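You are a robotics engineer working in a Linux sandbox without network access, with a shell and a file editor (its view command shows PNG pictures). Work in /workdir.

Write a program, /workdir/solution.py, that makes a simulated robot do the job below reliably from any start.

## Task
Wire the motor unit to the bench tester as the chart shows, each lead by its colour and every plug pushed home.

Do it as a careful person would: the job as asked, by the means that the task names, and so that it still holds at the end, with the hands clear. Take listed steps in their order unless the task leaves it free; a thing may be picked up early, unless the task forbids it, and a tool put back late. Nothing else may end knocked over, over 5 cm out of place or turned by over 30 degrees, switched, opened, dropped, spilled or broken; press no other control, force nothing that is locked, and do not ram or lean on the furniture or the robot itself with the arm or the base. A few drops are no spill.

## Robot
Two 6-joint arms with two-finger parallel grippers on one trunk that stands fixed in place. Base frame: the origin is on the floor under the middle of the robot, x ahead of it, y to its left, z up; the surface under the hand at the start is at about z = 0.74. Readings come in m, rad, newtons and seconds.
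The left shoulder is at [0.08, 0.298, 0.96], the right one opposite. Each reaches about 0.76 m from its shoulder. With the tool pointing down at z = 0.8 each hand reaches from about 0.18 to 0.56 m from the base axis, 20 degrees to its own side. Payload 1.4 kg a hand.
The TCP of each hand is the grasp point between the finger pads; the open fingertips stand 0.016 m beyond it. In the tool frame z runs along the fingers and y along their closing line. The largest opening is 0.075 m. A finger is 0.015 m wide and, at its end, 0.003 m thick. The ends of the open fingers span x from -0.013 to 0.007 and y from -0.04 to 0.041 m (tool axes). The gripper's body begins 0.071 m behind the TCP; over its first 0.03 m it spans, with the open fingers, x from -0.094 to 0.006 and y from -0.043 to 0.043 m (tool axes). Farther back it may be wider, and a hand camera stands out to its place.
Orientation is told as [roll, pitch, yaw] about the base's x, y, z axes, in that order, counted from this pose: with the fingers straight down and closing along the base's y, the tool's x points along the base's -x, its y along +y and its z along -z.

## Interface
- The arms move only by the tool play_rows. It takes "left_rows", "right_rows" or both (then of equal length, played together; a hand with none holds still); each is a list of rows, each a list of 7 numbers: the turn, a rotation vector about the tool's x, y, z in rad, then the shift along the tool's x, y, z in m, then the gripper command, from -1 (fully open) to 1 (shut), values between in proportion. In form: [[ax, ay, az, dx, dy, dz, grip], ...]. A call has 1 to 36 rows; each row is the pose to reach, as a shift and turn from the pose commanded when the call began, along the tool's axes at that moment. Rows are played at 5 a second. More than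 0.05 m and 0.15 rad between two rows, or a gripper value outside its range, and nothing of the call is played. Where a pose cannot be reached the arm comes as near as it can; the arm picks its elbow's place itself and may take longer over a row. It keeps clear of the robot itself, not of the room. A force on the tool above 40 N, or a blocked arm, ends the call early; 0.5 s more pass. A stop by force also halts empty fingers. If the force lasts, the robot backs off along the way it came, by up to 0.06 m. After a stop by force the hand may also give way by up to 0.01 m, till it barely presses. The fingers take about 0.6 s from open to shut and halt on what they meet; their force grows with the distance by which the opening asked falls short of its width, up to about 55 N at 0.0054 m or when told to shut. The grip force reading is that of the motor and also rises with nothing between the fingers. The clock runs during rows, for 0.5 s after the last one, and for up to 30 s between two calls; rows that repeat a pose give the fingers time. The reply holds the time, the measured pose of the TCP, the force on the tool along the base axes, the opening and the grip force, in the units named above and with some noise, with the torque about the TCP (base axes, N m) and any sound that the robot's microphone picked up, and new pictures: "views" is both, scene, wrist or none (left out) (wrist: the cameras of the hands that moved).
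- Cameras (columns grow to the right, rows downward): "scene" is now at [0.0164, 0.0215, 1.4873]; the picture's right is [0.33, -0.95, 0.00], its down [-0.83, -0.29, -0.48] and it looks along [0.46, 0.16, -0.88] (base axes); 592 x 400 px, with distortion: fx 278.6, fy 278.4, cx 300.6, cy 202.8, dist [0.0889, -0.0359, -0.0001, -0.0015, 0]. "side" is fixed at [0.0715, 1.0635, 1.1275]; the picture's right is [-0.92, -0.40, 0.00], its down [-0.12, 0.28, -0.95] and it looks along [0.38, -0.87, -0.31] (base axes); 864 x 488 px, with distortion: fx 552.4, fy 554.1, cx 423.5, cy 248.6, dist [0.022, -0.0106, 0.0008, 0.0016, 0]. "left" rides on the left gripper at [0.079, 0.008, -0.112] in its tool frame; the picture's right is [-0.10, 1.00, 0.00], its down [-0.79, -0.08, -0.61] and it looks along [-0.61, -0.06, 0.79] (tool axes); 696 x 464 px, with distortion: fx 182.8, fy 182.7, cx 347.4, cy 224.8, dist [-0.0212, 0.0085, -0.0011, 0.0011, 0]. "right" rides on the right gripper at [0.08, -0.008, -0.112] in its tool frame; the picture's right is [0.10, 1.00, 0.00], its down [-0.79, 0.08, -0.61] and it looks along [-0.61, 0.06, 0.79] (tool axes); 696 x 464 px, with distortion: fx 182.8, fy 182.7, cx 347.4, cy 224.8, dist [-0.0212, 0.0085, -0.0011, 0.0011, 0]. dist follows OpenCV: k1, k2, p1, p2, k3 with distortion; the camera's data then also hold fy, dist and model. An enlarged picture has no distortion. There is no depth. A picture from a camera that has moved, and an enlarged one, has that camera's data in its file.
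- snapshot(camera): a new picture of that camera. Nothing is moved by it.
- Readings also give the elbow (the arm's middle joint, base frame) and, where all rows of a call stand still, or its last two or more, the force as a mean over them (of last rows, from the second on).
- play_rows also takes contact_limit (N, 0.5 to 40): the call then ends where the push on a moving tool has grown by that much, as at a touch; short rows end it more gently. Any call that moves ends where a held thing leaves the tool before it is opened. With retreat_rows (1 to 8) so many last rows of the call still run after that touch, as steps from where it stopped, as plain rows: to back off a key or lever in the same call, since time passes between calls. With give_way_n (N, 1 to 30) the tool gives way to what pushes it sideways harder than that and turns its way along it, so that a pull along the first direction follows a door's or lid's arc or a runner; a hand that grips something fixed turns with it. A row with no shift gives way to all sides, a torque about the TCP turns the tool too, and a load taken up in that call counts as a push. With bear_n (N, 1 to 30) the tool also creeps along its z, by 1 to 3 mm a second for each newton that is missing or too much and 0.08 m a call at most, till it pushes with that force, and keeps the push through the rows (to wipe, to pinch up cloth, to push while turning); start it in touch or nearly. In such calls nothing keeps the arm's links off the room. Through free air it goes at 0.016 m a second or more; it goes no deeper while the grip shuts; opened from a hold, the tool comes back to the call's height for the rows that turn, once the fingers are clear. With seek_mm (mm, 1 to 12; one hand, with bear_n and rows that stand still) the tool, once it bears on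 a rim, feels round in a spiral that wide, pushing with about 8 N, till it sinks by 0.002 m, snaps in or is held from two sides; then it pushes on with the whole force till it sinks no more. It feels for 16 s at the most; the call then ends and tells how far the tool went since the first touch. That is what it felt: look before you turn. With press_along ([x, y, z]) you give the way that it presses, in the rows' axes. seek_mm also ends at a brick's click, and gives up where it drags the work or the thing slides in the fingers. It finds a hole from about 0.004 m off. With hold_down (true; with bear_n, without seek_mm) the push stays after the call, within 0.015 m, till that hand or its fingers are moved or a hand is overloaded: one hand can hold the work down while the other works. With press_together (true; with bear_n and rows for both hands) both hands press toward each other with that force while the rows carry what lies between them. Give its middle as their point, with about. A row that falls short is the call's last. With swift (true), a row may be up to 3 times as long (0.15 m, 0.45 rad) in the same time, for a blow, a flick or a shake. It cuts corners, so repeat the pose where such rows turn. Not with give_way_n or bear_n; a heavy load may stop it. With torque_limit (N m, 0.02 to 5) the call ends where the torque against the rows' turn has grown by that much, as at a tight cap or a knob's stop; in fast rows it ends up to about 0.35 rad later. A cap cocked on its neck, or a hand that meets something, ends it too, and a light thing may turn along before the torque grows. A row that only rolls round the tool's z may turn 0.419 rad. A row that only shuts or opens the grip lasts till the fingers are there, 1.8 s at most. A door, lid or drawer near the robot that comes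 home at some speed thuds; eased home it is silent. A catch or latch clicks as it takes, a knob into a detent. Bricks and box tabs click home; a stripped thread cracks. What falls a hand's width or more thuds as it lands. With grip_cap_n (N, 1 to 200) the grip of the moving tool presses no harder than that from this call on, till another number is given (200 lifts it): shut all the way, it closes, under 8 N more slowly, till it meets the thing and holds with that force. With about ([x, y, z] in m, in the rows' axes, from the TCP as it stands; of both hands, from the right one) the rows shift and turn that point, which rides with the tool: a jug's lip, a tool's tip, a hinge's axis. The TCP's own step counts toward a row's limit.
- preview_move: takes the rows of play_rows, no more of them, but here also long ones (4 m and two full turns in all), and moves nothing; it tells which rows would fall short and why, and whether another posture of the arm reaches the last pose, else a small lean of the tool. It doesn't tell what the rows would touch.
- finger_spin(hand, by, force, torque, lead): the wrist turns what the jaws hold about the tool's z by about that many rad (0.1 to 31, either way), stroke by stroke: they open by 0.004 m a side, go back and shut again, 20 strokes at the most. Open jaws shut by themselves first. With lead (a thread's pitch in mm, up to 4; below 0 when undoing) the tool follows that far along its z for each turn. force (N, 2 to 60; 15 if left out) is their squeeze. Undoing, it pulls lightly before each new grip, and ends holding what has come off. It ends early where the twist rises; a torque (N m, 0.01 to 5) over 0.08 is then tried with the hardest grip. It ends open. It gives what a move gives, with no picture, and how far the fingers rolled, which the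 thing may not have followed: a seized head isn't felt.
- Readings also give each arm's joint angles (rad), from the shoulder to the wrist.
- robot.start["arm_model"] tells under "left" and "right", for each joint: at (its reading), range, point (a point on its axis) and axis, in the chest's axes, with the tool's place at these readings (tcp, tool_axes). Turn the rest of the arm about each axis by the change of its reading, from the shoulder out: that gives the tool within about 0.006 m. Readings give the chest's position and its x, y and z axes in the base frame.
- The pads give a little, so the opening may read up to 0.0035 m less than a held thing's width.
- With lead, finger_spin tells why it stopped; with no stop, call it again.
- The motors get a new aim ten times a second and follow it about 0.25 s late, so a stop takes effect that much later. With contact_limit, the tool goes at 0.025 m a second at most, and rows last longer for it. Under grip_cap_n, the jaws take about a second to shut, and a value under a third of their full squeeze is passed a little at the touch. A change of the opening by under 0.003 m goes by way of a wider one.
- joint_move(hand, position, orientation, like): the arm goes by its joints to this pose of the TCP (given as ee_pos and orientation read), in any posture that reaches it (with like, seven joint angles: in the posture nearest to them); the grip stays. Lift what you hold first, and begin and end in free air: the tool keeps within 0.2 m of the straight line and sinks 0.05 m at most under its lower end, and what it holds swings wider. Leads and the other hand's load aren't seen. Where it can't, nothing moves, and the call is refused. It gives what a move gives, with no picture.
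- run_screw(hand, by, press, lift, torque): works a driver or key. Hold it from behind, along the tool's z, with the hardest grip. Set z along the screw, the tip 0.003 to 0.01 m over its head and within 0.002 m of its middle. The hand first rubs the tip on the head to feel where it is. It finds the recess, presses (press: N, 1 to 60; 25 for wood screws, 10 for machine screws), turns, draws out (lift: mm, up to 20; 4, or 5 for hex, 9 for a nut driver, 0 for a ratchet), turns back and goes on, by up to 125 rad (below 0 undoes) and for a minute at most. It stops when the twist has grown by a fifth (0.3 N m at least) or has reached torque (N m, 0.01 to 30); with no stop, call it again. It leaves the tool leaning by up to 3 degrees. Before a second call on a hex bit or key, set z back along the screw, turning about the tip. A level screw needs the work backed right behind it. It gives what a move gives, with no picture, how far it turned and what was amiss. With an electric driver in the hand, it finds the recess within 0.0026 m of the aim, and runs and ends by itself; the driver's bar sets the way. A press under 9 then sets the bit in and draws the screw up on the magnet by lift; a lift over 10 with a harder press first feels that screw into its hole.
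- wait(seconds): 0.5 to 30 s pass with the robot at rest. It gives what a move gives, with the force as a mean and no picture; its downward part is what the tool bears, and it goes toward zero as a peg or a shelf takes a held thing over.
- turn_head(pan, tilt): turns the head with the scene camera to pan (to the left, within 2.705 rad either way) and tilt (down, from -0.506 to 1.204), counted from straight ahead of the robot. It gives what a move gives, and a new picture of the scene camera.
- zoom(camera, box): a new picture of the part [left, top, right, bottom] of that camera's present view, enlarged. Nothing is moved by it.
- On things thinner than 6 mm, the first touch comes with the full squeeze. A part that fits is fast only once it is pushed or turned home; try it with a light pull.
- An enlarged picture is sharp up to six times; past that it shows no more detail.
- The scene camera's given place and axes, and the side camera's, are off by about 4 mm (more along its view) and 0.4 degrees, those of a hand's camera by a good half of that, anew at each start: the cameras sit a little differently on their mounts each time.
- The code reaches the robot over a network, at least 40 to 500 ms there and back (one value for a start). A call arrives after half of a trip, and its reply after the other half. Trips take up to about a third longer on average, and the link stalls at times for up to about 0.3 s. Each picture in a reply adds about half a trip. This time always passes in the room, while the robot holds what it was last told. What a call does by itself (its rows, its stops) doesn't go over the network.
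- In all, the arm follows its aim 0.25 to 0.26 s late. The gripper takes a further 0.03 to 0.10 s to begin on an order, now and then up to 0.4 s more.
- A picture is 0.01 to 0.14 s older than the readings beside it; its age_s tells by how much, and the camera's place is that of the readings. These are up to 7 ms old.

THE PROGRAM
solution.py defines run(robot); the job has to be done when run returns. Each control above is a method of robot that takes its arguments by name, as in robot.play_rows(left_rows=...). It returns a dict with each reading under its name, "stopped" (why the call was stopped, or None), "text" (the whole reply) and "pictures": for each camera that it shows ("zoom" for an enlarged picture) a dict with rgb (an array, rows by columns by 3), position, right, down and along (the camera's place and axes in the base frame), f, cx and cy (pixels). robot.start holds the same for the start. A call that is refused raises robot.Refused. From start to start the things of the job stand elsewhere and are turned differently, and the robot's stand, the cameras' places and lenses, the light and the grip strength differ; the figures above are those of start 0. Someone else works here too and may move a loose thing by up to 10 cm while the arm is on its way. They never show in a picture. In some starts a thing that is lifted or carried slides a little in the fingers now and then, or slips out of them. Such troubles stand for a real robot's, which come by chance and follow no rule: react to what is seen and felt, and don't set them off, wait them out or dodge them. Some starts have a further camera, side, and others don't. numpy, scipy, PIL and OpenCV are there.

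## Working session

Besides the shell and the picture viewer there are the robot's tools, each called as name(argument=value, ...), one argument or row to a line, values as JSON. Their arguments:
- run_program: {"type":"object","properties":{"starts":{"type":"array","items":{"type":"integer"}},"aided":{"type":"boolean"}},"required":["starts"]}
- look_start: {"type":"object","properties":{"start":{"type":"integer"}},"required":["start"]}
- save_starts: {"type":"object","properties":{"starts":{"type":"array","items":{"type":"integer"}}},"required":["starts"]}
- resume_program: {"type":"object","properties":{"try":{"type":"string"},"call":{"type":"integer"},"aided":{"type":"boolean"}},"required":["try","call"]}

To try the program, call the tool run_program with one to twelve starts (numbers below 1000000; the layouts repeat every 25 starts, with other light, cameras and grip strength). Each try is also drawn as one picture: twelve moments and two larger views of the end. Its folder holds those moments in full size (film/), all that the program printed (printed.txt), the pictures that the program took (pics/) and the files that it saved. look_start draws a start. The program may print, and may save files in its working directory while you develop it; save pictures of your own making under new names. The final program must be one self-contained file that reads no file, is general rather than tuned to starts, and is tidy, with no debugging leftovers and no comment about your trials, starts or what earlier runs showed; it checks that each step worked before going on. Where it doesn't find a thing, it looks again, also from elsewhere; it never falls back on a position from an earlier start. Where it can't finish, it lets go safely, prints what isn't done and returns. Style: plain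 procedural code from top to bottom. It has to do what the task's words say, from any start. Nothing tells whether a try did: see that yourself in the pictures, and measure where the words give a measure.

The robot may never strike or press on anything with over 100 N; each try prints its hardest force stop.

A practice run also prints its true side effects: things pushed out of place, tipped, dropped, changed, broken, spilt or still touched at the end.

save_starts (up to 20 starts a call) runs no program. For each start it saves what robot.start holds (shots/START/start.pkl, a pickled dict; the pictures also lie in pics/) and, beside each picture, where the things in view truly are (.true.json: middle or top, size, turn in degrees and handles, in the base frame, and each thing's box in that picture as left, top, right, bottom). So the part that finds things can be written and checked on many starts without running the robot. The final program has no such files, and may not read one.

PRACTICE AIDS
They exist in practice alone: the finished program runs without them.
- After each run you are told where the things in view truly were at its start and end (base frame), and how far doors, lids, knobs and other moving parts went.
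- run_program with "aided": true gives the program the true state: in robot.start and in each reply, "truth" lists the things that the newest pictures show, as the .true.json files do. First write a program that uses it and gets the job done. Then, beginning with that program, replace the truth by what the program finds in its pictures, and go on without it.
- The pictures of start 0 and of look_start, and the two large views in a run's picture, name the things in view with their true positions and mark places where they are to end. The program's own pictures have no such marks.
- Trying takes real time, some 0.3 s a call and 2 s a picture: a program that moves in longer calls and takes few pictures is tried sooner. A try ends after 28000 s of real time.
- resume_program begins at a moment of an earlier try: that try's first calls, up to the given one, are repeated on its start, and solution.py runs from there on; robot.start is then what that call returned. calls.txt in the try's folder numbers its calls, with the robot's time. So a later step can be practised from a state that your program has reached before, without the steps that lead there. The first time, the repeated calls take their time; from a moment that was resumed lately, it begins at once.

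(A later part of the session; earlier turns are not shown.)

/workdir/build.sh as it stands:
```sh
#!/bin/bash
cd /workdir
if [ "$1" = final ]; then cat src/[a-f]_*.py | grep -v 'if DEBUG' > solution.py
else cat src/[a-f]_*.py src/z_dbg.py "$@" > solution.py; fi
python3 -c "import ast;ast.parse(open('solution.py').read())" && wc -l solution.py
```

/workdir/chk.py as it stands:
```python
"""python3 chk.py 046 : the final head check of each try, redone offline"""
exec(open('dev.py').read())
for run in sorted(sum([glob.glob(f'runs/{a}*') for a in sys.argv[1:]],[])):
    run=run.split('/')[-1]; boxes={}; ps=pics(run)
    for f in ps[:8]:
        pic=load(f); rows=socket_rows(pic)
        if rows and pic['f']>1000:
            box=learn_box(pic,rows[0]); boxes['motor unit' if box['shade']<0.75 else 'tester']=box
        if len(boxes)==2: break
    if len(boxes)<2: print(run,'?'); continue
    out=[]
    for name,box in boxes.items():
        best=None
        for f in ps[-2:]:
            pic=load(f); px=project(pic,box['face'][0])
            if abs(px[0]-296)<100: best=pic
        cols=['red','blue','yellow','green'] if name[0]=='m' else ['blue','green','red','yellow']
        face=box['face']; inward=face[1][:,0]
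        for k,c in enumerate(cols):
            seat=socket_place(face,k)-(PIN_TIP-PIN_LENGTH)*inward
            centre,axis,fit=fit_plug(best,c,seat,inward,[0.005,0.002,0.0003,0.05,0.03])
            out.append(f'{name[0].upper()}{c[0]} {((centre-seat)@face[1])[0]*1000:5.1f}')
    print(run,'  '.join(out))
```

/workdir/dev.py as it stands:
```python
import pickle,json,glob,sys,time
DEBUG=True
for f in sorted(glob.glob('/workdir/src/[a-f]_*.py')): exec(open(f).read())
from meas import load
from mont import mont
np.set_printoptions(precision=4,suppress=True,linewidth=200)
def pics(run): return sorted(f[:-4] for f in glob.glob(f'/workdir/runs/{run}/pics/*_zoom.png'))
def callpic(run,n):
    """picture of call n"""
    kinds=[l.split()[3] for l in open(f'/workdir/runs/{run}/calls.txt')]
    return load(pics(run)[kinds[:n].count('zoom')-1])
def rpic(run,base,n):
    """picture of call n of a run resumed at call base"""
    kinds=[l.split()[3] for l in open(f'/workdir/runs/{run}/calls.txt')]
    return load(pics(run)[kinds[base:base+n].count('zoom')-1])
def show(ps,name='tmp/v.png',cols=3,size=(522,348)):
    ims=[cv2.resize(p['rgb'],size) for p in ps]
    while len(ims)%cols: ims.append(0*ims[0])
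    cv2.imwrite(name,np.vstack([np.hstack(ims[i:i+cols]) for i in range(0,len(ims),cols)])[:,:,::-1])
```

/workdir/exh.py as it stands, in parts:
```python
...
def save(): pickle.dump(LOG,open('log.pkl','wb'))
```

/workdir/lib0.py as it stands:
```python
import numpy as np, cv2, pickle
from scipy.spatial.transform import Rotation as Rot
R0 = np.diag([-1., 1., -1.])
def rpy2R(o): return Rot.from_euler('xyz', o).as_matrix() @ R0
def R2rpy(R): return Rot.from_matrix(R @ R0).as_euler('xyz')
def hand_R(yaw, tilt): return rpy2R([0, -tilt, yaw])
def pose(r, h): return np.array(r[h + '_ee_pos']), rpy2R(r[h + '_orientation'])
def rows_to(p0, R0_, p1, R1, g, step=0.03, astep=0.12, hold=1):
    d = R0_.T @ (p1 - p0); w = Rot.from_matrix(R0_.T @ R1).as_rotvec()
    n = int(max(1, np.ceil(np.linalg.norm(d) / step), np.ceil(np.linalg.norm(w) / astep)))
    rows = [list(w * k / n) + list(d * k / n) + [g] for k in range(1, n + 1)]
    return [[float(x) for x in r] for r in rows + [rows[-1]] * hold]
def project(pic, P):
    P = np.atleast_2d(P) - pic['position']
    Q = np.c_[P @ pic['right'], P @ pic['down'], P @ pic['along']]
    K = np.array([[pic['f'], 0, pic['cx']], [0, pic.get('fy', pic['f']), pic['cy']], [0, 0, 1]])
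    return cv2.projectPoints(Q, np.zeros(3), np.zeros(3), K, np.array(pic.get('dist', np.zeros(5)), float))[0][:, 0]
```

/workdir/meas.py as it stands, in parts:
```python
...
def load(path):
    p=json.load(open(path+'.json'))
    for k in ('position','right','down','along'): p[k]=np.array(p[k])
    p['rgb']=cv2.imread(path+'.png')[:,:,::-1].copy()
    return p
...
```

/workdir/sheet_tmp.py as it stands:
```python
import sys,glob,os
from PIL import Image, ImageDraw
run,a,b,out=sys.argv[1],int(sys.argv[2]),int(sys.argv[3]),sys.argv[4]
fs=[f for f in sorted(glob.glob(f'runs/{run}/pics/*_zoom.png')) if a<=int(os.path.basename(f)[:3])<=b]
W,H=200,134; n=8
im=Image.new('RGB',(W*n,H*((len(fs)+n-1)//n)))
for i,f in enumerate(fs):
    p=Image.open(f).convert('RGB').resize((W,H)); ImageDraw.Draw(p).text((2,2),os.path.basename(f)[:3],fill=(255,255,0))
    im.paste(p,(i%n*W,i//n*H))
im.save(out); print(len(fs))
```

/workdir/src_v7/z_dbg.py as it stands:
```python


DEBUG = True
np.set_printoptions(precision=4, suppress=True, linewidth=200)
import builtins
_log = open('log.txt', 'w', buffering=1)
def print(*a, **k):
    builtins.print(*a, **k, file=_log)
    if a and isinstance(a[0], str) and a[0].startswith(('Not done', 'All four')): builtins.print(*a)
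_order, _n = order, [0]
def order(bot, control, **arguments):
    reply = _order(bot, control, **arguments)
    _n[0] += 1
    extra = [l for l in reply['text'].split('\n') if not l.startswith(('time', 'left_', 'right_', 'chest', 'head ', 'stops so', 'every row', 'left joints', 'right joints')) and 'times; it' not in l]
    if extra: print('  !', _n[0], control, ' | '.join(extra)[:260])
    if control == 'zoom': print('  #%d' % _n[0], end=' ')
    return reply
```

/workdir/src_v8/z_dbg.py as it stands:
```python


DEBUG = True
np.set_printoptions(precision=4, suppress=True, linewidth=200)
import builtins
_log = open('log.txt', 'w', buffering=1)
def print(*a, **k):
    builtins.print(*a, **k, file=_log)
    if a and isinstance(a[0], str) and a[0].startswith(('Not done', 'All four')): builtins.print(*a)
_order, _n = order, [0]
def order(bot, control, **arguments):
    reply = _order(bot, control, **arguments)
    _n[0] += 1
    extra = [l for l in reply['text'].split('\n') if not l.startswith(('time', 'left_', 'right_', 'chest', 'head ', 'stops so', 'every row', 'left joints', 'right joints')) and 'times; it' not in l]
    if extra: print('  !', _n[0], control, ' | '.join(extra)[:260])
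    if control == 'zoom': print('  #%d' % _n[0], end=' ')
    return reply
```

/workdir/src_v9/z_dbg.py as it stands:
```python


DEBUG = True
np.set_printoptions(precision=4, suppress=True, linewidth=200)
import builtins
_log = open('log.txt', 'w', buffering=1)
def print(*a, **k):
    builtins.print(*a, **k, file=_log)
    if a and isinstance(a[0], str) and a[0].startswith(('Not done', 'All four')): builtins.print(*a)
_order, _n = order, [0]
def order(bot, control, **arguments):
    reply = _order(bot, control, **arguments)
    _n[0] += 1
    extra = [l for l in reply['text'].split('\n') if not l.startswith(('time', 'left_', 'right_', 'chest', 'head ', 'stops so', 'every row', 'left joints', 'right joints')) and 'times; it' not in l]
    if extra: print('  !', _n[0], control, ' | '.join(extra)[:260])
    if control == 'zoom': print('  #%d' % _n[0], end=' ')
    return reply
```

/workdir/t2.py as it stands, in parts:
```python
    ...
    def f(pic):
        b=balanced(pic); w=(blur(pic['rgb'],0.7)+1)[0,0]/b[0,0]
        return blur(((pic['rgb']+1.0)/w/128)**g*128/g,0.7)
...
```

resume_program(
  try="056_start11019",
  call=163,
)

```text
start 11019: the program ran to its end; ended at 492 s after 137 calls; force stops 0; side effects: none; picture: runs/057_start11019/film.png
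truly, at the start (base frame, m): red lead middle [0.404, 0.17, 0.743]; red plug middle [0.433, 0.543, 0.747], turned -28.0 degrees; red plug middle [0.433, -0.203, 0.747], turned -152.0 degrees; blue lead middle [0.289, 0.183, 0.743]; blue plug middle [0.327, 0.556, 0.747], turned -29.0 degrees; blue plug middle [0.309, -0.191, 0.747], turned -153.0 degrees; yellow lead middle [0.45, 0.17, 0.743]; yellow plug middle [0.479, 0.543, 0.747], turned -28.0 degrees; yellow plug middle [0.479, -0.203, 0.747], turned -152.0 degrees; green lead middle [0.358, 0.17, 0.743]; green plug middle [0.387, 0.543, 0.747], turned -28.0 degrees; green plug middle [0.387, -0.203, 0.747], turned -152.0 degrees
truly, at the end (base frame, m): red lead middle [0.391, 0.189, 0.753]; red plug middle [0.502, 0.482, 0.782], turned -91.0 degrees; red plug middle [0.502, -0.094, 0.782], turned -91.0 degrees; blue lead middle [0.342, 0.192, 0.753]; blue plug middle [0.502, 0.434, 0.782], turned -90.0 degrees; blue plug middle [0.502, 0.002, 0.781], turned -91.0 degrees; yellow lead middle [0.379, 0.115, 0.753]; yellow plug middle [0.502, 0.386, 0.782], turned -91.0 degrees; yellow plug middle [0.502, -0.142, 0.782], turned -89.0 degrees; green lead middle [0.33, 0.169, 0.752]; green plug middle [0.502, 0.338, 0.781], turned -91.0 degrees; green plug middle [0.502, -0.046, 0.781], turned -91.0 degrees; outlet guard middle [0.355, 0.77, 0.77], turned -90.0 degrees
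All four leads are wired as the chart shows.
```

```bash
cd /workdir; ./build.sh final; cmp solution.py final_v10.py && echo same; grep -c DEBUG solution.py; awk 'length>120' solution.py; grep -v '   face' runs/057_start11019/log.txt | cut -c1-190 | sed -n 1,60p
```

```text
1271 solution.py
same
0
  #2   tips [0. 0. 0.] [0. 0. 0.] left
  #4   tips [-1.5  1.   0.2] [ 1.3 -1.2 -0.6] right
  #6   #7 check motor unit green home [ 0.2 -0.2  0. ] 0.82
check motor unit yellow home [ 0.2 -0.2  0. ] 0.85
check motor unit blue home [ 0.5 -0.   0. ] 0.88
check motor unit red out [0. 0. 0.] 0.0
  #8 check tester blue home [0.  0.2 0. ] 0.88
check tester green home [ 0.1 -0.   0. ] 0.84
check tester red out [0. 0. 0.] 0.0
check tester yellow out [0. 0. 0.] 0.0
  #9 found motor unit red [0.4287 0.5414 0.7475] 55.0 clutter 0.0
=== 280 s motor unit red try 1  left [0.4287 0.5414 0.7475]
  grasp is left [0.    0.75  0.    0.001 0.   ]
  #13   hover [ 2.2 24.4 13.9] 0.0
  #16   tips [ 3.5  5.4 -1.2] [-3.6  0.2  5.4] left

  grasp [ -7.5   0.8 -19.1] [54.9  5.2] fit 0.87 F [-1.6, -1.3, 2.8]
  #18   grasp [-1.7 -2.2 -0.9] [54.9  5.1] fit 0.82 F [-6.3, -5.1, 8.4]
  width 0.0125 55.8 [-3.1, -3.2, 9.0] 
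=== 295 s motor unit red try 1 carry
      held [-0.  -1.2 12.8] [-47.5   0.3] fit 0.76 F [-3.8, -2.4, 1.8]
    tip [-44.9 -14.4  -9.5] [ 2.3 -3.3]
      held [ 0.4 -1.  12.1] [-47.2   0.3] fit 0.85 F [-4.5, -1.0, 1.3]
    tip [-11.1   0.6   2.1] [-0.2 -0.3]
      held [ 0.6 -0.9 12.3] [-47.3   0.2] fit 0.85 F [-5.3, -1.2, 1.7]
    tip [-2.5  0.5  0.9] [-0.3  0. ]
      held [ 0.5 -0.9 12. ] [-47.4   0.1] fit 0.82 F [-14.6, -1.1, 6.9]
    tip [2.3 0.6 0.9] [ 0.1 -1. ]
    MISS  [-14.6, -1.1, 6.9]
      held [ 0.5 -0.9 12.3] [-47.5   0.4] fit 0.76 F [-0.7, -1.9, -0.3]
    tip [-10.3  -0.2  -1.1] [-0.1 -0.1]
      held [ 0.1 -0.8 12.2] [-47.3   0.1] fit 0.79 F [-3.5, -1.5, 1.3]
    tip [-3.9  0.6  2.6] [-0.5  0.2]
      held [ 0.5 -0.8 12.3] [-47.3   0.1] fit 0.75 F [-3.6, -1.8, 2.0]
    tip [-4.  -1.1 -0.3] [-0.1 -0.1]
      held [ 0.7 -0.9 12.1] [-47.5  -0. ] fit 0.85 F [-15.5, 1.6, 10.2]
    tip [-1.4 -0.3 -1.2] [ 0.8 -2.2]
    MISS  [-15.5, 1.6, 10.2]
    lesson [0.  0.2 1. ]
      held [ 0.5 -0.8 12. ] [-47.4   0.2] fit 0.73 F [3.8, 1.7, -1.9]
    tip [-13.9  -3.5  -5.5] [ 0.5 -0.9]
      held [ 0.3 -1.2 12.1] [-47.5  -0.1] fit 0.83 F [-4.6, -1.7, 1.8]
    tip [-2.8  3.1  3.1] [-0.3  0.6]
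      held [ 0.5 -0.8 11.9] [-47.5  -0. ] fit 0.85 F [-3.0, -0.3, 0.8]
    tip [-3.2  0.3 -0.1] [ 0.2 -0. ]
      held [ 0.5 -1.1 12.1] [-47.6  -0. ] fit 0.79 F [-12.6, -0.4, 5.8]
    tip [ 2.1  0.5 -0.1] [ 0.9 -1. ]
  ! 46 play_rows heard: snap
    home heard: snap [-23.4, -3.6, 6.0]
    seated 0.0 [-21.5, 0.1, 8.8]
  #52 found tester red [ 0.4258 -0.1981  0.7475] -67.0 clutter 0.0
=== 354 s tester red try 1  right [ 0.4258 -0.1981  0.7475]
  gaps [43. 42. 40. 40. 38. 37. 37. 20.  0.]
  grasp is right [0.    0.75  0.    0.001 0.   ]
  #56   hover [ 1.3  7.1 -1. ] 0.0
  #59   tips [-0.  -0.   0.2] [ 1.1 -1.3 -0.7] right

  grasp [  6.    0.5 -23.2] [-65.8  -1.1] fit 0.88 F [0.3, 0.4, 1.3]
  #61   grasp [ 1.   0.1 -0.2] [-65.8  -1. ] fit 0.8 F [-1.6, 0.1, 3.4]
  width 0.0125 55.7 [-1.5, -0.4, 2.0] 
```

run_program(
  starts=[12001,12003,12004,12006,12008,12010,12013,12017,12018,12019,12022,12023],
)

```text
start 12001: the program ran to its end; ended at 386 s after 229 calls; force stops 0; side effects: none; picture: runs/058_start12001/film.png
truly, at the start (base frame, m): red lead middle [0.404, 0.12, 0.743]; red plug middle [0.433, 0.493, 0.747], turned -28.0 degrees; red plug middle [0.433, -0.253, 0.747], turned -152.0 degrees; blue lead middle [0.336, 0.192, 0.743]; blue plug middle [0.416, 0.558, 0.747], turned -34.0 degrees; blue plug middle [0.307, -0.181, 0.747], turned -160.0 degrees; yellow lead middle [0.445, 0.054, 0.743]; yellow plug middle [0.45, 0.428, 0.747], turned -24.0 degrees; yellow plug middle [0.498, -0.317, 0.747], turned -148.0 degrees; green lead middle [0.291, 0.054, 0.743]; green plug middle [0.334, 0.411, 0.747], turned -42.0 degrees; green plug middle [0.316, -0.315, 0.747], turned -155.0 degrees
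truly, at the end (base frame, m): red lead middle [0.396, 0.138, 0.753]; red plug middle [0.502, 0.432, 0.782], turned -90.0 degrees; red plug middle [0.502, -0.144, 0.782], turned -90.0 degrees; blue lead middle [0.339, 0.146, 0.755]; blue plug middle [0.501, 0.384, 0.782], turned -91.0 degrees; blue plug middle [0.502, -0.048, 0.782], turned -90.0 degrees; yellow lead middle [0.383, 0.074, 0.753]; yellow plug middle [0.502, 0.336, 0.782], turned -91.0 degrees; yellow plug middle [0.502, -0.192, 0.782], turned -90.0 degrees; green lead middle [0.328, 0.107, 0.752]; green plug middle [0.502, 0.288, 0.782], turned -90.0 degrees; green plug middle [0.502, -0.096, 0.782], turned -90.0 degrees; outlet guard middle [0.355, 0.72, 0.77], turned -90.0 degrees
All four leads are wired as the chart shows.

start 12003: the program ran to its end; ended at 444 s after 236 calls; force stops 0; side effects: none; picture: runs/058_start12003/film.png
truly, at the start (base frame, m): red lead middle [0.404, 0.07, 0.743]; red plug middle [0.433, 0.443, 0.747], turned -28.0 degrees; red plug middle [0.433, -0.303, 0.747], turned -152.0 degrees; blue lead middle [0.321, 0.142, 0.743]; blue plug middle [0.383, 0.511, 0.747], turned -33.0 degrees; blue plug middle [0.329, -0.229, 0.747], turned -150.0 degrees; yellow lead middle [0.45, 0.07, 0.743]; yellow plug middle [0.479, 0.443, 0.747], turned -28.0 degrees; yellow plug middle [0.479, -0.303, 0.747], turned -152.0 degrees; green lead middle [0.333, 0.045, 0.744]; green plug middle [0.358, 0.411, 0.747], turned -33.0 degrees; green plug middle [0.346, -0.323, 0.747], turned -151.0 degrees; outlet guard middle [0.355, 0.67, 0.77], turned -90.0 degrees; new impeller middle [0.48, 0.64, 0.752], turned -80.0 degrees
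truly, at the end (base frame, m): red lead middle [0.391, 0.088, 0.753]; red plug middle [0.502, 0.382, 0.782], turned -90.0 degrees; red plug middle [0.502, -0.194, 0.782], turned -90.0 degrees; blue lead middle [0.338, 0.1, 0.755]; blue plug middle [0.502, 0.334, 0.782], turned -90.0 degrees; blue plug middle [0.502, -0.098, 0.782], turned -89.0 degrees; yellow lead middle [0.381, 0.02, 0.753]; yellow plug middle [0.502, 0.286, 0.782], turned -91.0 degrees; yellow plug middle [0.502, -0.242, 0.782], turned -90.0 degrees; green lead middle [0.331, 0.051, 0.754]; green plug middle [0.502, 0.238, 0.782], turned -90.0 degrees; green plug middle [0.502, -0.146, 0.782], turned -90.0 degrees; outlet guard middle [0.355, 0.67, 0.77], turned -90.0 degrees
All four leads are wired as the chart shows.

start 12004: the program ran to its end; ended at 396 s after 271 calls; force stops 0; side effects: none; picture: runs/058_start12004/film.png
truly, at the start (base frame, m): red lead middle [0.349, 0.103, 0.743]; red plug middle [0.345, 0.478, 0.747], turned -22.0 degrees; red plug middle [0.411, -0.266, 0.747], turned -147.0 degrees; blue lead middle [0.241, 0.143, 0.743]; blue plug middle [0.274, 0.516, 0.747], turned -29.0 degrees; blue plug middle [0.267, -0.231, 0.747], turned -152.0 degrees; yellow lead middle [0.387, 0.199, 0.743]; yellow plug middle [0.433, 0.57, 0.747], turned -31.0 degrees; yellow plug middle [0.399, -0.175, 0.747], turned -155.0 degrees; green lead middle [0.309, 0.213, 0.743]; green plug middle [0.368, 0.583, 0.747], turned -32.0 degrees; green plug middle [0.309, -0.161, 0.747], turned -156.0 degrees
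truly, at the end (base frame, m): red lead middle [0.328, 0.19, 0.754]; red plug middle [0.452, 0.482, 0.782], turned -90.0 degrees; red plug middle [0.452, -0.094, 0.782], turned -90.0 degrees; blue lead middle [0.292, 0.189, 0.755]; blue plug middle [0.452, 0.434, 0.782], turned -90.0 degrees; blue plug middle [0.452, 0.002, 0.782], turned -90.0 degrees; yellow lead middle [0.353, 0.139, 0.753]; yellow plug middle [0.452, 0.386, 0.782], turned -90.0 degrees; yellow plug middle [0.452, -0.142, 0.782], turned -91.0 degrees; green lead middle [0.279, 0.132, 0.753]; green plug middle [0.451, 0.338, 0.782], turned -92.0 degrees; green plug middle [0.452, -0.046, 0.782], turned -90.0 degrees; outlet guard middle [0.305, 0.77, 0.77], turned -90.0 degrees; new impeller middle [0.43, 0.74, 0.752], turned -80.0 degrees
All four leads are wired as the chart shows.

start 12006: the program ran to its end; ended at 419 s after 276 calls; force stops 0; side effects: none; picture: runs/058_start12006/film.png
truly, at the start (base frame, m): red lead middle [0.328, 0.109, 0.743]; red plug middle [0.353, 0.483, 0.747], turned -27.0 degrees; red plug middle [0.359, -0.264, 0.747], turned -152.0 degrees; blue lead middle [0.231, 0.197, 0.743]; blue plug middle [0.25, 0.571, 0.747], turned -26.0 degrees; blue plug middle [0.271, -0.176, 0.747], turned -150.0 degrees; yellow lead middle [0.399, 0.187, 0.743]; yellow plug middle [0.431, 0.56, 0.747], turned -28.0 degrees; yellow plug middle [0.426, -0.186, 0.747], turned -152.0 degrees; green lead middle [0.31, 0.169, 0.743]; green plug middle [0.337, 0.543, 0.747], turned -27.0 degrees; green plug middle [0.359, -0.197, 0.747], turned -140.0 degrees
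truly, at the end (base frame, m): red lead middle [0.335, 0.187, 0.754]; red plug middle [0.452, 0.482, 0.782], turned -90.0 degrees; red plug middle [0.452, -0.094, 0.782], turned -90.0 degrees; blue lead middle [0.29, 0.192, 0.754]; blue plug middle [0.452, 0.434, 0.782], turned -90.0 degrees; blue plug middle [0.452, 0.002, 0.782], turned -89.0 degrees; yellow lead middle [0.324, 0.122, 0.753]; yellow plug middle [0.452, 0.386, 0.782], turned -90.0 degrees; yellow plug middle [0.452, -0.142, 0.782], turned -90.0 degrees; green lead middle [0.275, 0.151, 0.753]; green plug middle [0.452, 0.338, 0.782], turned -90.0 degrees; green plug middle [0.452, -0.046, 0.782], turned -89.0 degrees; outlet guard middle [0.305, 0.77, 0.77], turned -90.0 degrees; new impeller middle [0.43, 0.74, 0.752], turned -80.0 degrees
All four leads are wired as the chart shows.

start 12008: the program ran to its end; ended at 594 s after 321 calls; force stops 0; side effects: none; picture: runs/058_start12008/film.png
truly, at the start (base frame, m): red lead middle [0.354, 0.17, 0.743]; red plug middle [0.383, 0.543, 0.747], turned -28.0 degrees; red plug middle [0.383, -0.203, 0.747], turned -152.0 degrees; blue lead middle [0.233, 0.139, 0.743]; blue plug middle [0.249, 0.513, 0.747], turned -26.0 degrees; blue plug middle [0.276, -0.233, 0.747], turned -150.0 degrees; yellow lead middle [0.4, 0.17, 0.743]; yellow plug middle [0.429, 0.543, 0.747], turned -28.0 degrees; yellow plug middle [0.429, -0.203, 0.747], turned -152.0 degrees; green lead middle [0.293, 0.158, 0.743]; green plug middle [0.315, 0.532, 0.747], turned -27.0 degrees; green plug middle [0.33, -0.215, 0.747], turned -151.0 degrees; wiring chart middle [0.693, 0.097, 0.891], turned -90.0 degrees
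truly, at the end (base frame, m): red lead middle [0.339, 0.188, 0.754]; red plug middle [0.452, 0.482, 0.782], turned -90.0 degrees; red plug middle [0.452, -0.094, 0.782], turned -90.0 degrees; blue lead middle [0.291, 0.195, 0.754]; blue plug middle [0.452, 0.434, 0.782], turned -90.0 degrees; blue plug middle [0.452, 0.002, 0.782], turned -90.0 degrees; yellow lead middle [0.327, 0.122, 0.753]; yellow plug middle [0.452, 0.386, 0.782], turned -90.0 degrees; yellow plug middle [0.452, -0.142, 0.782], turned -89.0 degrees; green lead middle [0.275, 0.137, 0.753]; green plug middle [0.452, 0.338, 0.782], turned -90.0 degrees; green plug middle [0.452, -0.046, 0.782], turned -90.0 degrees; outlet guard middle [0.305, 0.77, 0.77], turned -90.0 degrees
All four leads are wired as the chart shows.

start 12010: the program ran to its end; ended at 386 s after 247 calls; force stops 0; side effects: none; picture: runs/058_start12010/film.png
truly, at the start (base frame, m): red lead middle [0.404, 0.07, 0.743]; red plug middle [0.433, 0.443, 0.747], turned -28.0 degrees; red plug middle [0.433, -0.303, 0.747], turned -152.0 degrees; blue lead middle [0.29, 0.068, 0.743]; blue plug middle [0.3, 0.442, 0.747], turned -25.0 degrees; blue plug middle [0.339, -0.303, 0.747], turned -149.0 degrees; yellow lead middle [0.45, 0.07, 0.743]; yellow plug middle [0.479, 0.443, 0.747], turned -28.0 degrees; yellow plug middle [0.479, -0.303, 0.747], turned -152.0 degrees; green lead middle [0.358, 0.07, 0.743]; green plug middle [0.387, 0.443, 0.747], turned -28.0 degrees; green plug middle [0.387, -0.303, 0.747], turned -152.0 degrees
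truly, at the end (base frame, m): red lead middle [0.389, 0.087, 0.753]; red plug middle [0.502, 0.382, 0.782], turned -91.0 degrees; red plug middle [0.502, -0.194, 0.782], turned -90.0 degrees; blue lead middle [0.341, 0.093, 0.755]; blue plug middle [0.502, 0.334, 0.782], turned -90.0 degrees; blue plug middle [0.502, -0.098, 0.782], turned -90.0 degrees; yellow lead middle [0.38, 0.015, 0.753]; yellow plug middle [0.502, 0.286, 0.782], turned -91.0 degrees; yellow plug middle [0.502, -0.242, 0.782], turned -89.0 degrees; green lead middle [0.329, 0.057, 0.753]; green plug middle [0.501, 0.238, 0.782], turned -91.0 degrees; green plug middle [0.502, -0.146, 0.782], turned -90.0 degrees; outlet guard middle [0.355, 0.67, 0.77], turned -90.0 degrees
All four leads are wired as the chart shows.

start 12013: the program ran to its end; ended at 347 s after 224 calls; force stops 0; side effects: none; picture: runs/058_start12013/film.png
truly, at the start (base frame, m): red lead middle [0.404, 0.17, 0.743]; red plug middle [0.433, 0.543, 0.747], turned -28.0 degrees; red plug middle [0.433, -0.203, 0.747], turned -152.0 degrees; blue lead middle [0.278, 0.15, 0.743]; blue plug middle [0.301, 0.524, 0.747], turned -27.0 degrees; blue plug middle [0.314, -0.223, 0.747], turned -151.0 degrees; yellow lead middle [0.452, 0.104, 0.743]; yellow plug middle [0.449, 0.478, 0.747], turned -23.0 degrees; yellow plug middle [0.512, -0.266, 0.747], turned -147.0 degrees; green lead middle [0.343, 0.177, 0.743]; green plug middle [0.364, 0.55, 0.747], turned -27.0 degrees; green plug middle [0.379, -0.196, 0.747], turned -151.0 degrees
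truly, at the end (base frame, m): red lead middle [0.389, 0.19, 0.753]; red plug middle [0.502, 0.482, 0.782], turned -90.0 degrees; red plug middle [0.502, -0.094, 0.782], turned -90.0 degrees; blue lead middle [0.339, 0.193, 0.753]; blue plug middle [0.501, 0.434, 0.782], turned -91.0 degrees; blue plug middle [0.502, 0.002, 0.782], turned -90.0 degrees; yellow lead middle [0.378, 0.126, 0.753]; yellow plug middle [0.502, 0.386, 0.782], turned -91.0 degrees; yellow plug middle [0.502, -0.142, 0.782], turned -89.0 degrees; green lead middle [0.326, 0.149, 0.752]; green plug middle [0.502, 0.338, 0.782], turned -90.0 degrees; green plug middle [0.502, -0.046, 0.782], turned -90.0 degrees; outlet guard middle [0.355, 0.77, 0.77], turned -90.0 degrees
All four leads are wired as the chart shows.

start 12017: the program ran to its end; ended at 417 s after 259 calls; force stops 0; side effects: none; picture: runs/058_start12017/film.png
truly, at the start (base frame, m): red lead middle [0.465, 0.018, 0.743]; red plug middle [0.543, 0.351, 0.748], turned -68.0 degrees; red plug middle [0.48, -0.359, 0.747], turned -166.0 degrees; blue lead middle [0.346, 0.009, 0.743]; blue plug middle [0.365, 0.383, 0.747], turned -26.0 degrees; blue plug middle [0.386, -0.364, 0.747], turned -150.0 degrees; yellow lead middle [0.506, 0.002, 0.743]; yellow plug middle [0.53, 0.376, 0.747], turned -27.0 degrees; yellow plug middle [0.54, -0.371, 0.747], turned -151.0 degrees; green lead middle [0.43, 0.1, 0.743]; green plug middle [0.524, 0.461, 0.747], turned -25.0 degrees; green plug middle [0.415, -0.271, 0.747], turned -164.0 degrees
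truly, at the end (base frame, m): red lead middle [0.43, 0.034, 0.754]; red plug middle [0.552, 0.332, 0.782], turned -90.0 degrees; red plug middle [0.552, -0.244, 0.782], turned -90.0 degrees; blue lead middle [0.392, 0.035, 0.754]; blue plug middle [0.552, 0.284, 0.782], turned -90.0 degrees; blue plug middle [0.552, -0.148, 0.782], turned -90.0 degrees; yellow lead middle [0.439, -0.032, 0.752]; yellow plug middle [0.552, 0.236, 0.782], turned -90.0 degrees; yellow plug middle [0.552, -0.292, 0.782], turned -90.0 degrees; green lead middle [0.398, 0.006, 0.754]; green plug middle [0.552, 0.188, 0.782], turned -91.0 degrees; green plug middle [0.552, -0.196, 0.782], turned -90.0 degrees; outlet guard middle [0.405, 0.62, 0.77], turned -90.0 degrees
All four leads are wired as the chart shows.

start 12018: the program ran to its end; ended at 378 s after 238 calls; force stops 0; side effects: none; picture: runs/058_start12018/film.png
truly, at the start (base frame, m): red lead middle [0.404, 0.02, 0.743]; red plug middle [0.433, 0.393, 0.747], turned -28.0 degrees; red plug middle [0.433, -0.353, 0.747], turned -152.0 degrees; blue lead middle [0.288, 0.017, 0.743]; blue plug middle [0.31, 0.391, 0.747], turned -27.0 degrees; blue plug middle [0.325, -0.356, 0.747], turned -151.0 degrees; yellow lead middle [0.45, 0.02, 0.743]; yellow plug middle [0.479, 0.393, 0.747], turned -28.0 degrees; yellow plug middle [0.479, -0.353, 0.747], turned -152.0 degrees; green lead middle [0.358, 0.02, 0.743]; green plug middle [0.387, 0.393, 0.747], turned -28.0 degrees; green plug middle [0.387, -0.353, 0.747], turned -152.0 degrees
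truly, at the end (base frame, m): red lead middle [0.389, 0.037, 0.754]; red plug middle [0.502, 0.332, 0.782], turned -90.0 degrees; red plug middle [0.502, -0.244, 0.782], turned -90.0 degrees; blue lead middle [0.341, 0.043, 0.754]; blue plug middle [0.502, 0.284, 0.782], turned -90.0 degrees; blue plug middle [0.502, -0.148, 0.782], turned -90.0 degrees; yellow lead middle [0.378, -0.032, 0.753]; yellow plug middle [0.502, 0.236, 0.782], turned -90.0 degrees; yellow plug middle [0.502, -0.292, 0.782], turned -89.0 degrees; green lead middle [0.331, 0.024, 0.753]; green plug middle [0.502, 0.188, 0.782], turned -91.0 degrees; green plug middle [0.502, -0.196, 0.782], turned -89.0 degrees; outlet guard middle [0.355, 0.62, 0.77], turned -90.0 degrees
All four leads are wired as the chart shows.

start 12019: the program ran to its end; ended at 472 s after 332 calls; force stops 0; side effects: none; picture: runs/058_start12019/film.png
truly, at the start (base frame, m): red lead middle [0.404, 0.17, 0.743]; red plug middle [0.433, 0.543, 0.747], turned -28.0 degrees; red plug middle [0.433, -0.203, 0.747], turned -152.0 degrees; blue lead middle [0.289, 0.183, 0.743]; blue plug middle [0.327, 0.556, 0.747], turned -29.0 degrees; blue plug middle [0.309, -0.191, 0.747], turned -153.0 degrees; yellow lead middle [0.45, 0.17, 0.743]; yellow plug middle [0.479, 0.543, 0.747], turned -28.0 degrees; yellow plug middle [0.479, -0.203, 0.747], turned -152.0 degrees; green lead middle [0.358, 0.17, 0.743]; green plug middle [0.387, 0.543, 0.747], turned -28.0 degrees; green plug middle [0.387, -0.203, 0.747], turned -152.0 degrees
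truly, at the end (base frame, m): red lead middle [0.389, 0.187, 0.754]; red plug middle [0.502, 0.482, 0.782], turned -90.0 degrees; red plug middle [0.502, -0.094, 0.782], turned -89.0 degrees; blue lead middle [0.341, 0.193, 0.754]; blue plug middle [0.502, 0.434, 0.782], turned -91.0 degrees; blue plug middle [0.502, 0.002, 0.782], turned -90.0 degrees; yellow lead middle [0.377, 0.119, 0.753]; yellow plug middle [0.502, 0.386, 0.782], turned -90.0 degrees; yellow plug middle [0.502, -0.142, 0.782], turned -90.0 degrees; green lead middle [0.332, 0.174, 0.753]; green plug middle [0.502, 0.338, 0.782], turned -90.0 degrees; green plug middle [0.502, -0.046, 0.782], turned -90.0 degrees; outlet guard middle [0.355, 0.77, 0.77], turned -90.0 degrees
All four leads are wired as the chart shows.

start 12022: the program ran to its end; ended at 396 s after 260 calls; force stops 0; side effects: none; picture: runs/058_start12022/film.png
truly, at the start (base frame, m): red lead middle [0.354, 0.07, 0.743]; red plug middle [0.383, 0.443, 0.747], turned -28.0 degrees; red plug middle [0.383, -0.303, 0.747], turned -152.0 degrees; blue lead middle [0.235, 0.078, 0.743]; blue plug middle [0.256, 0.452, 0.747], turned -27.0 degrees; blue plug middle [0.273, -0.294, 0.747], turned -151.0 degrees; yellow lead middle [0.414, 0.011, 0.743]; yellow plug middle [0.417, 0.386, 0.747], turned -24.0 degrees; yellow plug middle [0.469, -0.359, 0.747], turned -148.0 degrees; green lead middle [0.297, 0.072, 0.743]; green plug middle [0.322, 0.446, 0.747], turned -27.0 degrees; green plug middle [0.331, -0.301, 0.747], turned -151.0 degrees
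truly, at the end (base frame, m): red lead middle [0.334, 0.087, 0.753]; red plug middle [0.451, 0.381, 0.782], turned -89.0 degrees; red plug middle [0.451, -0.194, 0.782], turned -89.0 degrees; blue lead middle [0.292, 0.095, 0.754]; blue plug middle [0.452, 0.334, 0.781], turned -91.0 degrees; blue plug middle [0.451, -0.099, 0.782], turned -89.0 degrees; yellow lead middle [0.339, 0.015, 0.753]; yellow plug middle [0.452, 0.286, 0.782], turned -91.0 degrees; yellow plug middle [0.451, -0.242, 0.782], turned -91.0 degrees; green lead middle [0.276, 0.059, 0.754]; green plug middle [0.452, 0.238, 0.782], turned -90.0 degrees; green plug middle [0.451, -0.146, 0.782], turned -89.0 degrees; outlet guard middle [0.305, 0.67, 0.77], turned -90.0 degrees; new impeller middle [0.43, 0.64, 0.752], turned -80.0 degrees
All four leads are wired as the chart shows.

start 12023: the program ran to its end; ended at 437 s after 263 calls; force stops 0; side effects: none; picture: runs/058_start12023/film.png
truly, at the start (base frame, m): red lead middle [0.354, 0.17, 0.743]; red plug middle [0.383, 0.543, 0.747], turned -28.0 degrees; red plug middle [0.383, -0.203, 0.747], turned -152.0 degrees; blue lead middle [0.245, 0.153, 0.743]; blue plug middle [0.269, 0.526, 0.747], turned -27.0 degrees; blue plug middle [0.279, -0.22, 0.747], turned -151.0 degrees; yellow lead middle [0.4, 0.17, 0.743]; yellow plug middle [0.429, 0.543, 0.747], turned -28.0 degrees; yellow plug middle [0.429, -0.203, 0.747], turned -152.0 degrees; green lead middle [0.308, 0.17, 0.743]; green plug middle [0.337, 0.543, 0.747], turned -28.0 degrees; green plug middle [0.337, -0.203, 0.747], turned -152.0 degrees
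truly, at the end (base frame, m): red lead middle [0.338, 0.187, 0.753]; red plug middle [0.452, 0.482, 0.782], turned -90.0 degrees; red plug middle [0.452, -0.094, 0.782], turned -90.0 degrees; blue lead middle [0.295, 0.187, 0.754]; blue plug middle [0.452, 0.434, 0.782], turned -90.0 degrees; blue plug middle [0.452, 0.002, 0.782], turned -90.0 degrees; yellow lead middle [0.329, 0.114, 0.753]; yellow plug middle [0.452, 0.386, 0.782], turned -90.0 degrees; yellow plug middle [0.452, -0.142, 0.782], turned -90.0 degrees; green lead middle [0.281, 0.174, 0.754]; green plug middle [0.452, 0.338, 0.782], turned -91.0 degrees; green plug middle [0.452, -0.046, 0.782], turned -90.0 degrees; outlet guard middle [0.305, 0.77, 0.77], turned -90.0 degrees; new impeller middle [0.43, 0.74, 0.752], turned -80.0 degrees
All four leads are wired as the chart shows.
```

```bash
cd /workdir; cmp solution.py runs/058_start12001/solution.py && cmp solution.py final_v10.py && echo 'same as tested'; grep -c 'DEBUG\|open(\|truth' solution.py; awk 'length>120' solution.py | wc -l; python3 chk.py 058
cat > slips_tmp.py <<'E'
import glob,os,json
import numpy as np
from PIL import Image, ImageDraw
# first hand-camera picture at the socket after each carry, per try; and the final head check
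rows=[]
for run in sorted(glob.glob('runs/058_*')):
    fs=sorted(glob.glob(run+'/pics/*_zoom.png'))
    js=[json.load(open(f[:-4]+'.json')) for f in fs]
    if not rows: print(js[20].keys())
    rows.append((run,fs,js))
E
python3 slips_tmp.py; cat meas.py | head -20
```

```text
same as tested
0
0
058_start12001 Mr   0.6  Mb  -0.1  My   0.6  Mg   0.5  Tb   0.6  Tg   0.5  Tr   0.6  Ty   0.6
058_start12003 Mr   0.4  Mb   0.5  My   0.5  Mg   0.5  Tb   0.4  Tg   0.4  Tr   0.6  Ty   0.6
058_start12004 Mr   0.5  Mb   0.4  My   0.6  Mg  -0.3  Tb   0.6  Tg   0.6  Tr   0.3  Ty   0.2
058_start12006 Mr   0.5  Mb   0.5  My   0.5  Mg   0.6  Tb   0.6  Tg   0.7  Tr   0.6  Ty   0.6
058_start12008 Mr   0.2  Mb   0.3  My   0.3  Mg   0.5  Tb   0.5  Tg   0.6  Tr   0.6  Ty   0.6
058_start12010 Mr   0.6  Mb   0.7  My   0.5  Mg   0.1  Tb   0.7  Tg   0.6  Tr   0.6  Ty   0.7
058_start12013 Mr   0.5  Mb  -0.0  My   0.3  Mg   0.4  Tb   0.3  Tg   0.4  Tr   0.4  Ty   0.4
058_start12017 Mr   0.7  Mb   0.8  My   0.6  Mg   0.8  Tb   0.6  Tg   0.6  Tr   0.6  Ty   0.5
058_start12018 Mr   0.6  Mb   0.6  My   0.7  Mg   0.6  Tb   0.5  Tg   0.6  Tr   0.6  Ty   0.7
058_start12019 Mr   0.7  Mb   0.6  My   0.8  Mg   0.8  Tb   0.6  Tg   0.8  Tr   0.8  Ty   0.8
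058_start12022 Mr  -0.3  Mb  -0.3  My   0.3  Mg   0.5  Tb   0.1  Tg   0.5  Tr   0.5  Ty   0.1
058_start12023 Mr   0.5  Mb   0.5  My   0.6  Mg   0.5  Tb   0.5  Tg   0.6  Tr   0.6  Ty   0.6
dict_keys(['position', 'right', 'down', 'along', 'f', 'cx', 'cy', 'age_s'])
from lib0 import *
import json
def load(path):
    p=json.load(open(path+'.json'))
    for k in ('position','right','down','along'): p[k]=np.array(p[k])
    p['rgb']=cv2.imread(path+'.png')[:,:,::-1].copy()
    return p
def ray(p,uv):
    K = np.array([[p['f'], 0, p['cx']], [0, p.get('fy', p['f']), p['cy']], [0, 0, 1]])
    n=cv2.undistortPoints(np.array(uv,float).reshape(-1,1,2),K,np.array(p.get('dist',np.zeros(5)),float))[:,0]
    d=n[:,:1]*p['right']+n[:,1:]*p['down']+p['along']
    return d/np.linalg.norm(d,axis=1,keepdims=True)
def tri(obs):
    A=np.zeros((3,3));b=np.zeros(3)
    for p,uv in obs:
        d=ray(p,uv)[0];M=np.eye(3)-np.outer(d,d);A+=M;b+=M@p['position']
    X=np.linalg.solve(A,b)
    return X,[np.linalg.norm(np.cross(X-p['position'],ray(p,uv)[0])) for p,uv in obs]
def onz(p,uv,z):
    d=ray(p,uv);return p['position']+d*((z-p['position'][2])/d[:,2:])
```

```bash
cd /workdir; python3 sheet_tmp.py 058_start12008 17 999 /tmp/s12008.png; python3 sheet_tmp.py 058_start12019 17 999 /tmp/s12019.png
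```

```text
90
92
```

```bash
cd /workdir; cat > slips_tmp.py <<'E'
import glob,os,json
import numpy as np
from PIL import Image, ImageDraw
# last hand-camera picture of every handling, i.e. the one before each head picture
W,H=130,87; rows=[]
for run in sorted(glob.glob('runs/058_*')):
    fs=sorted(glob.glob(run+'/pics/*_zoom.png'))
    head=[json.load(open(f[:-4]+'.json'))['position'][2]>1.3 for f in fs]
    side=[json.load(open(f[:-4]+'.json'))['position'][1] for f in fs]
    pick=[f for i,f in enumerate(fs[:-1]) if i>6 and not head[i] and (head[i+1] or abs(side[i]-side[i+1])>0.25)]
    rows.append((run,pick))
n=max(len(p) for _,p in rows)
im=Image.new('RGB',(W*n,H*len(rows)))
for r,(run,pick) in enumerate(rows):
    for c,f in enumerate(pick):
        p=Image.open(f).convert('RGB').resize((W,H)).point(lambda v:int(255*(v/255)**0.7)); ImageDraw.Draw(p).text((2,2),run[-5:]+' '+os.path.basename(f)[:3],fill=(255,255,0)); im.paste(p,(c*W,r*H))
im.save('/tmp/slips.png'); print(im.size)
E
timeout 60 python3 slips_tmp.py
```

```text
(2080, 1044)
```

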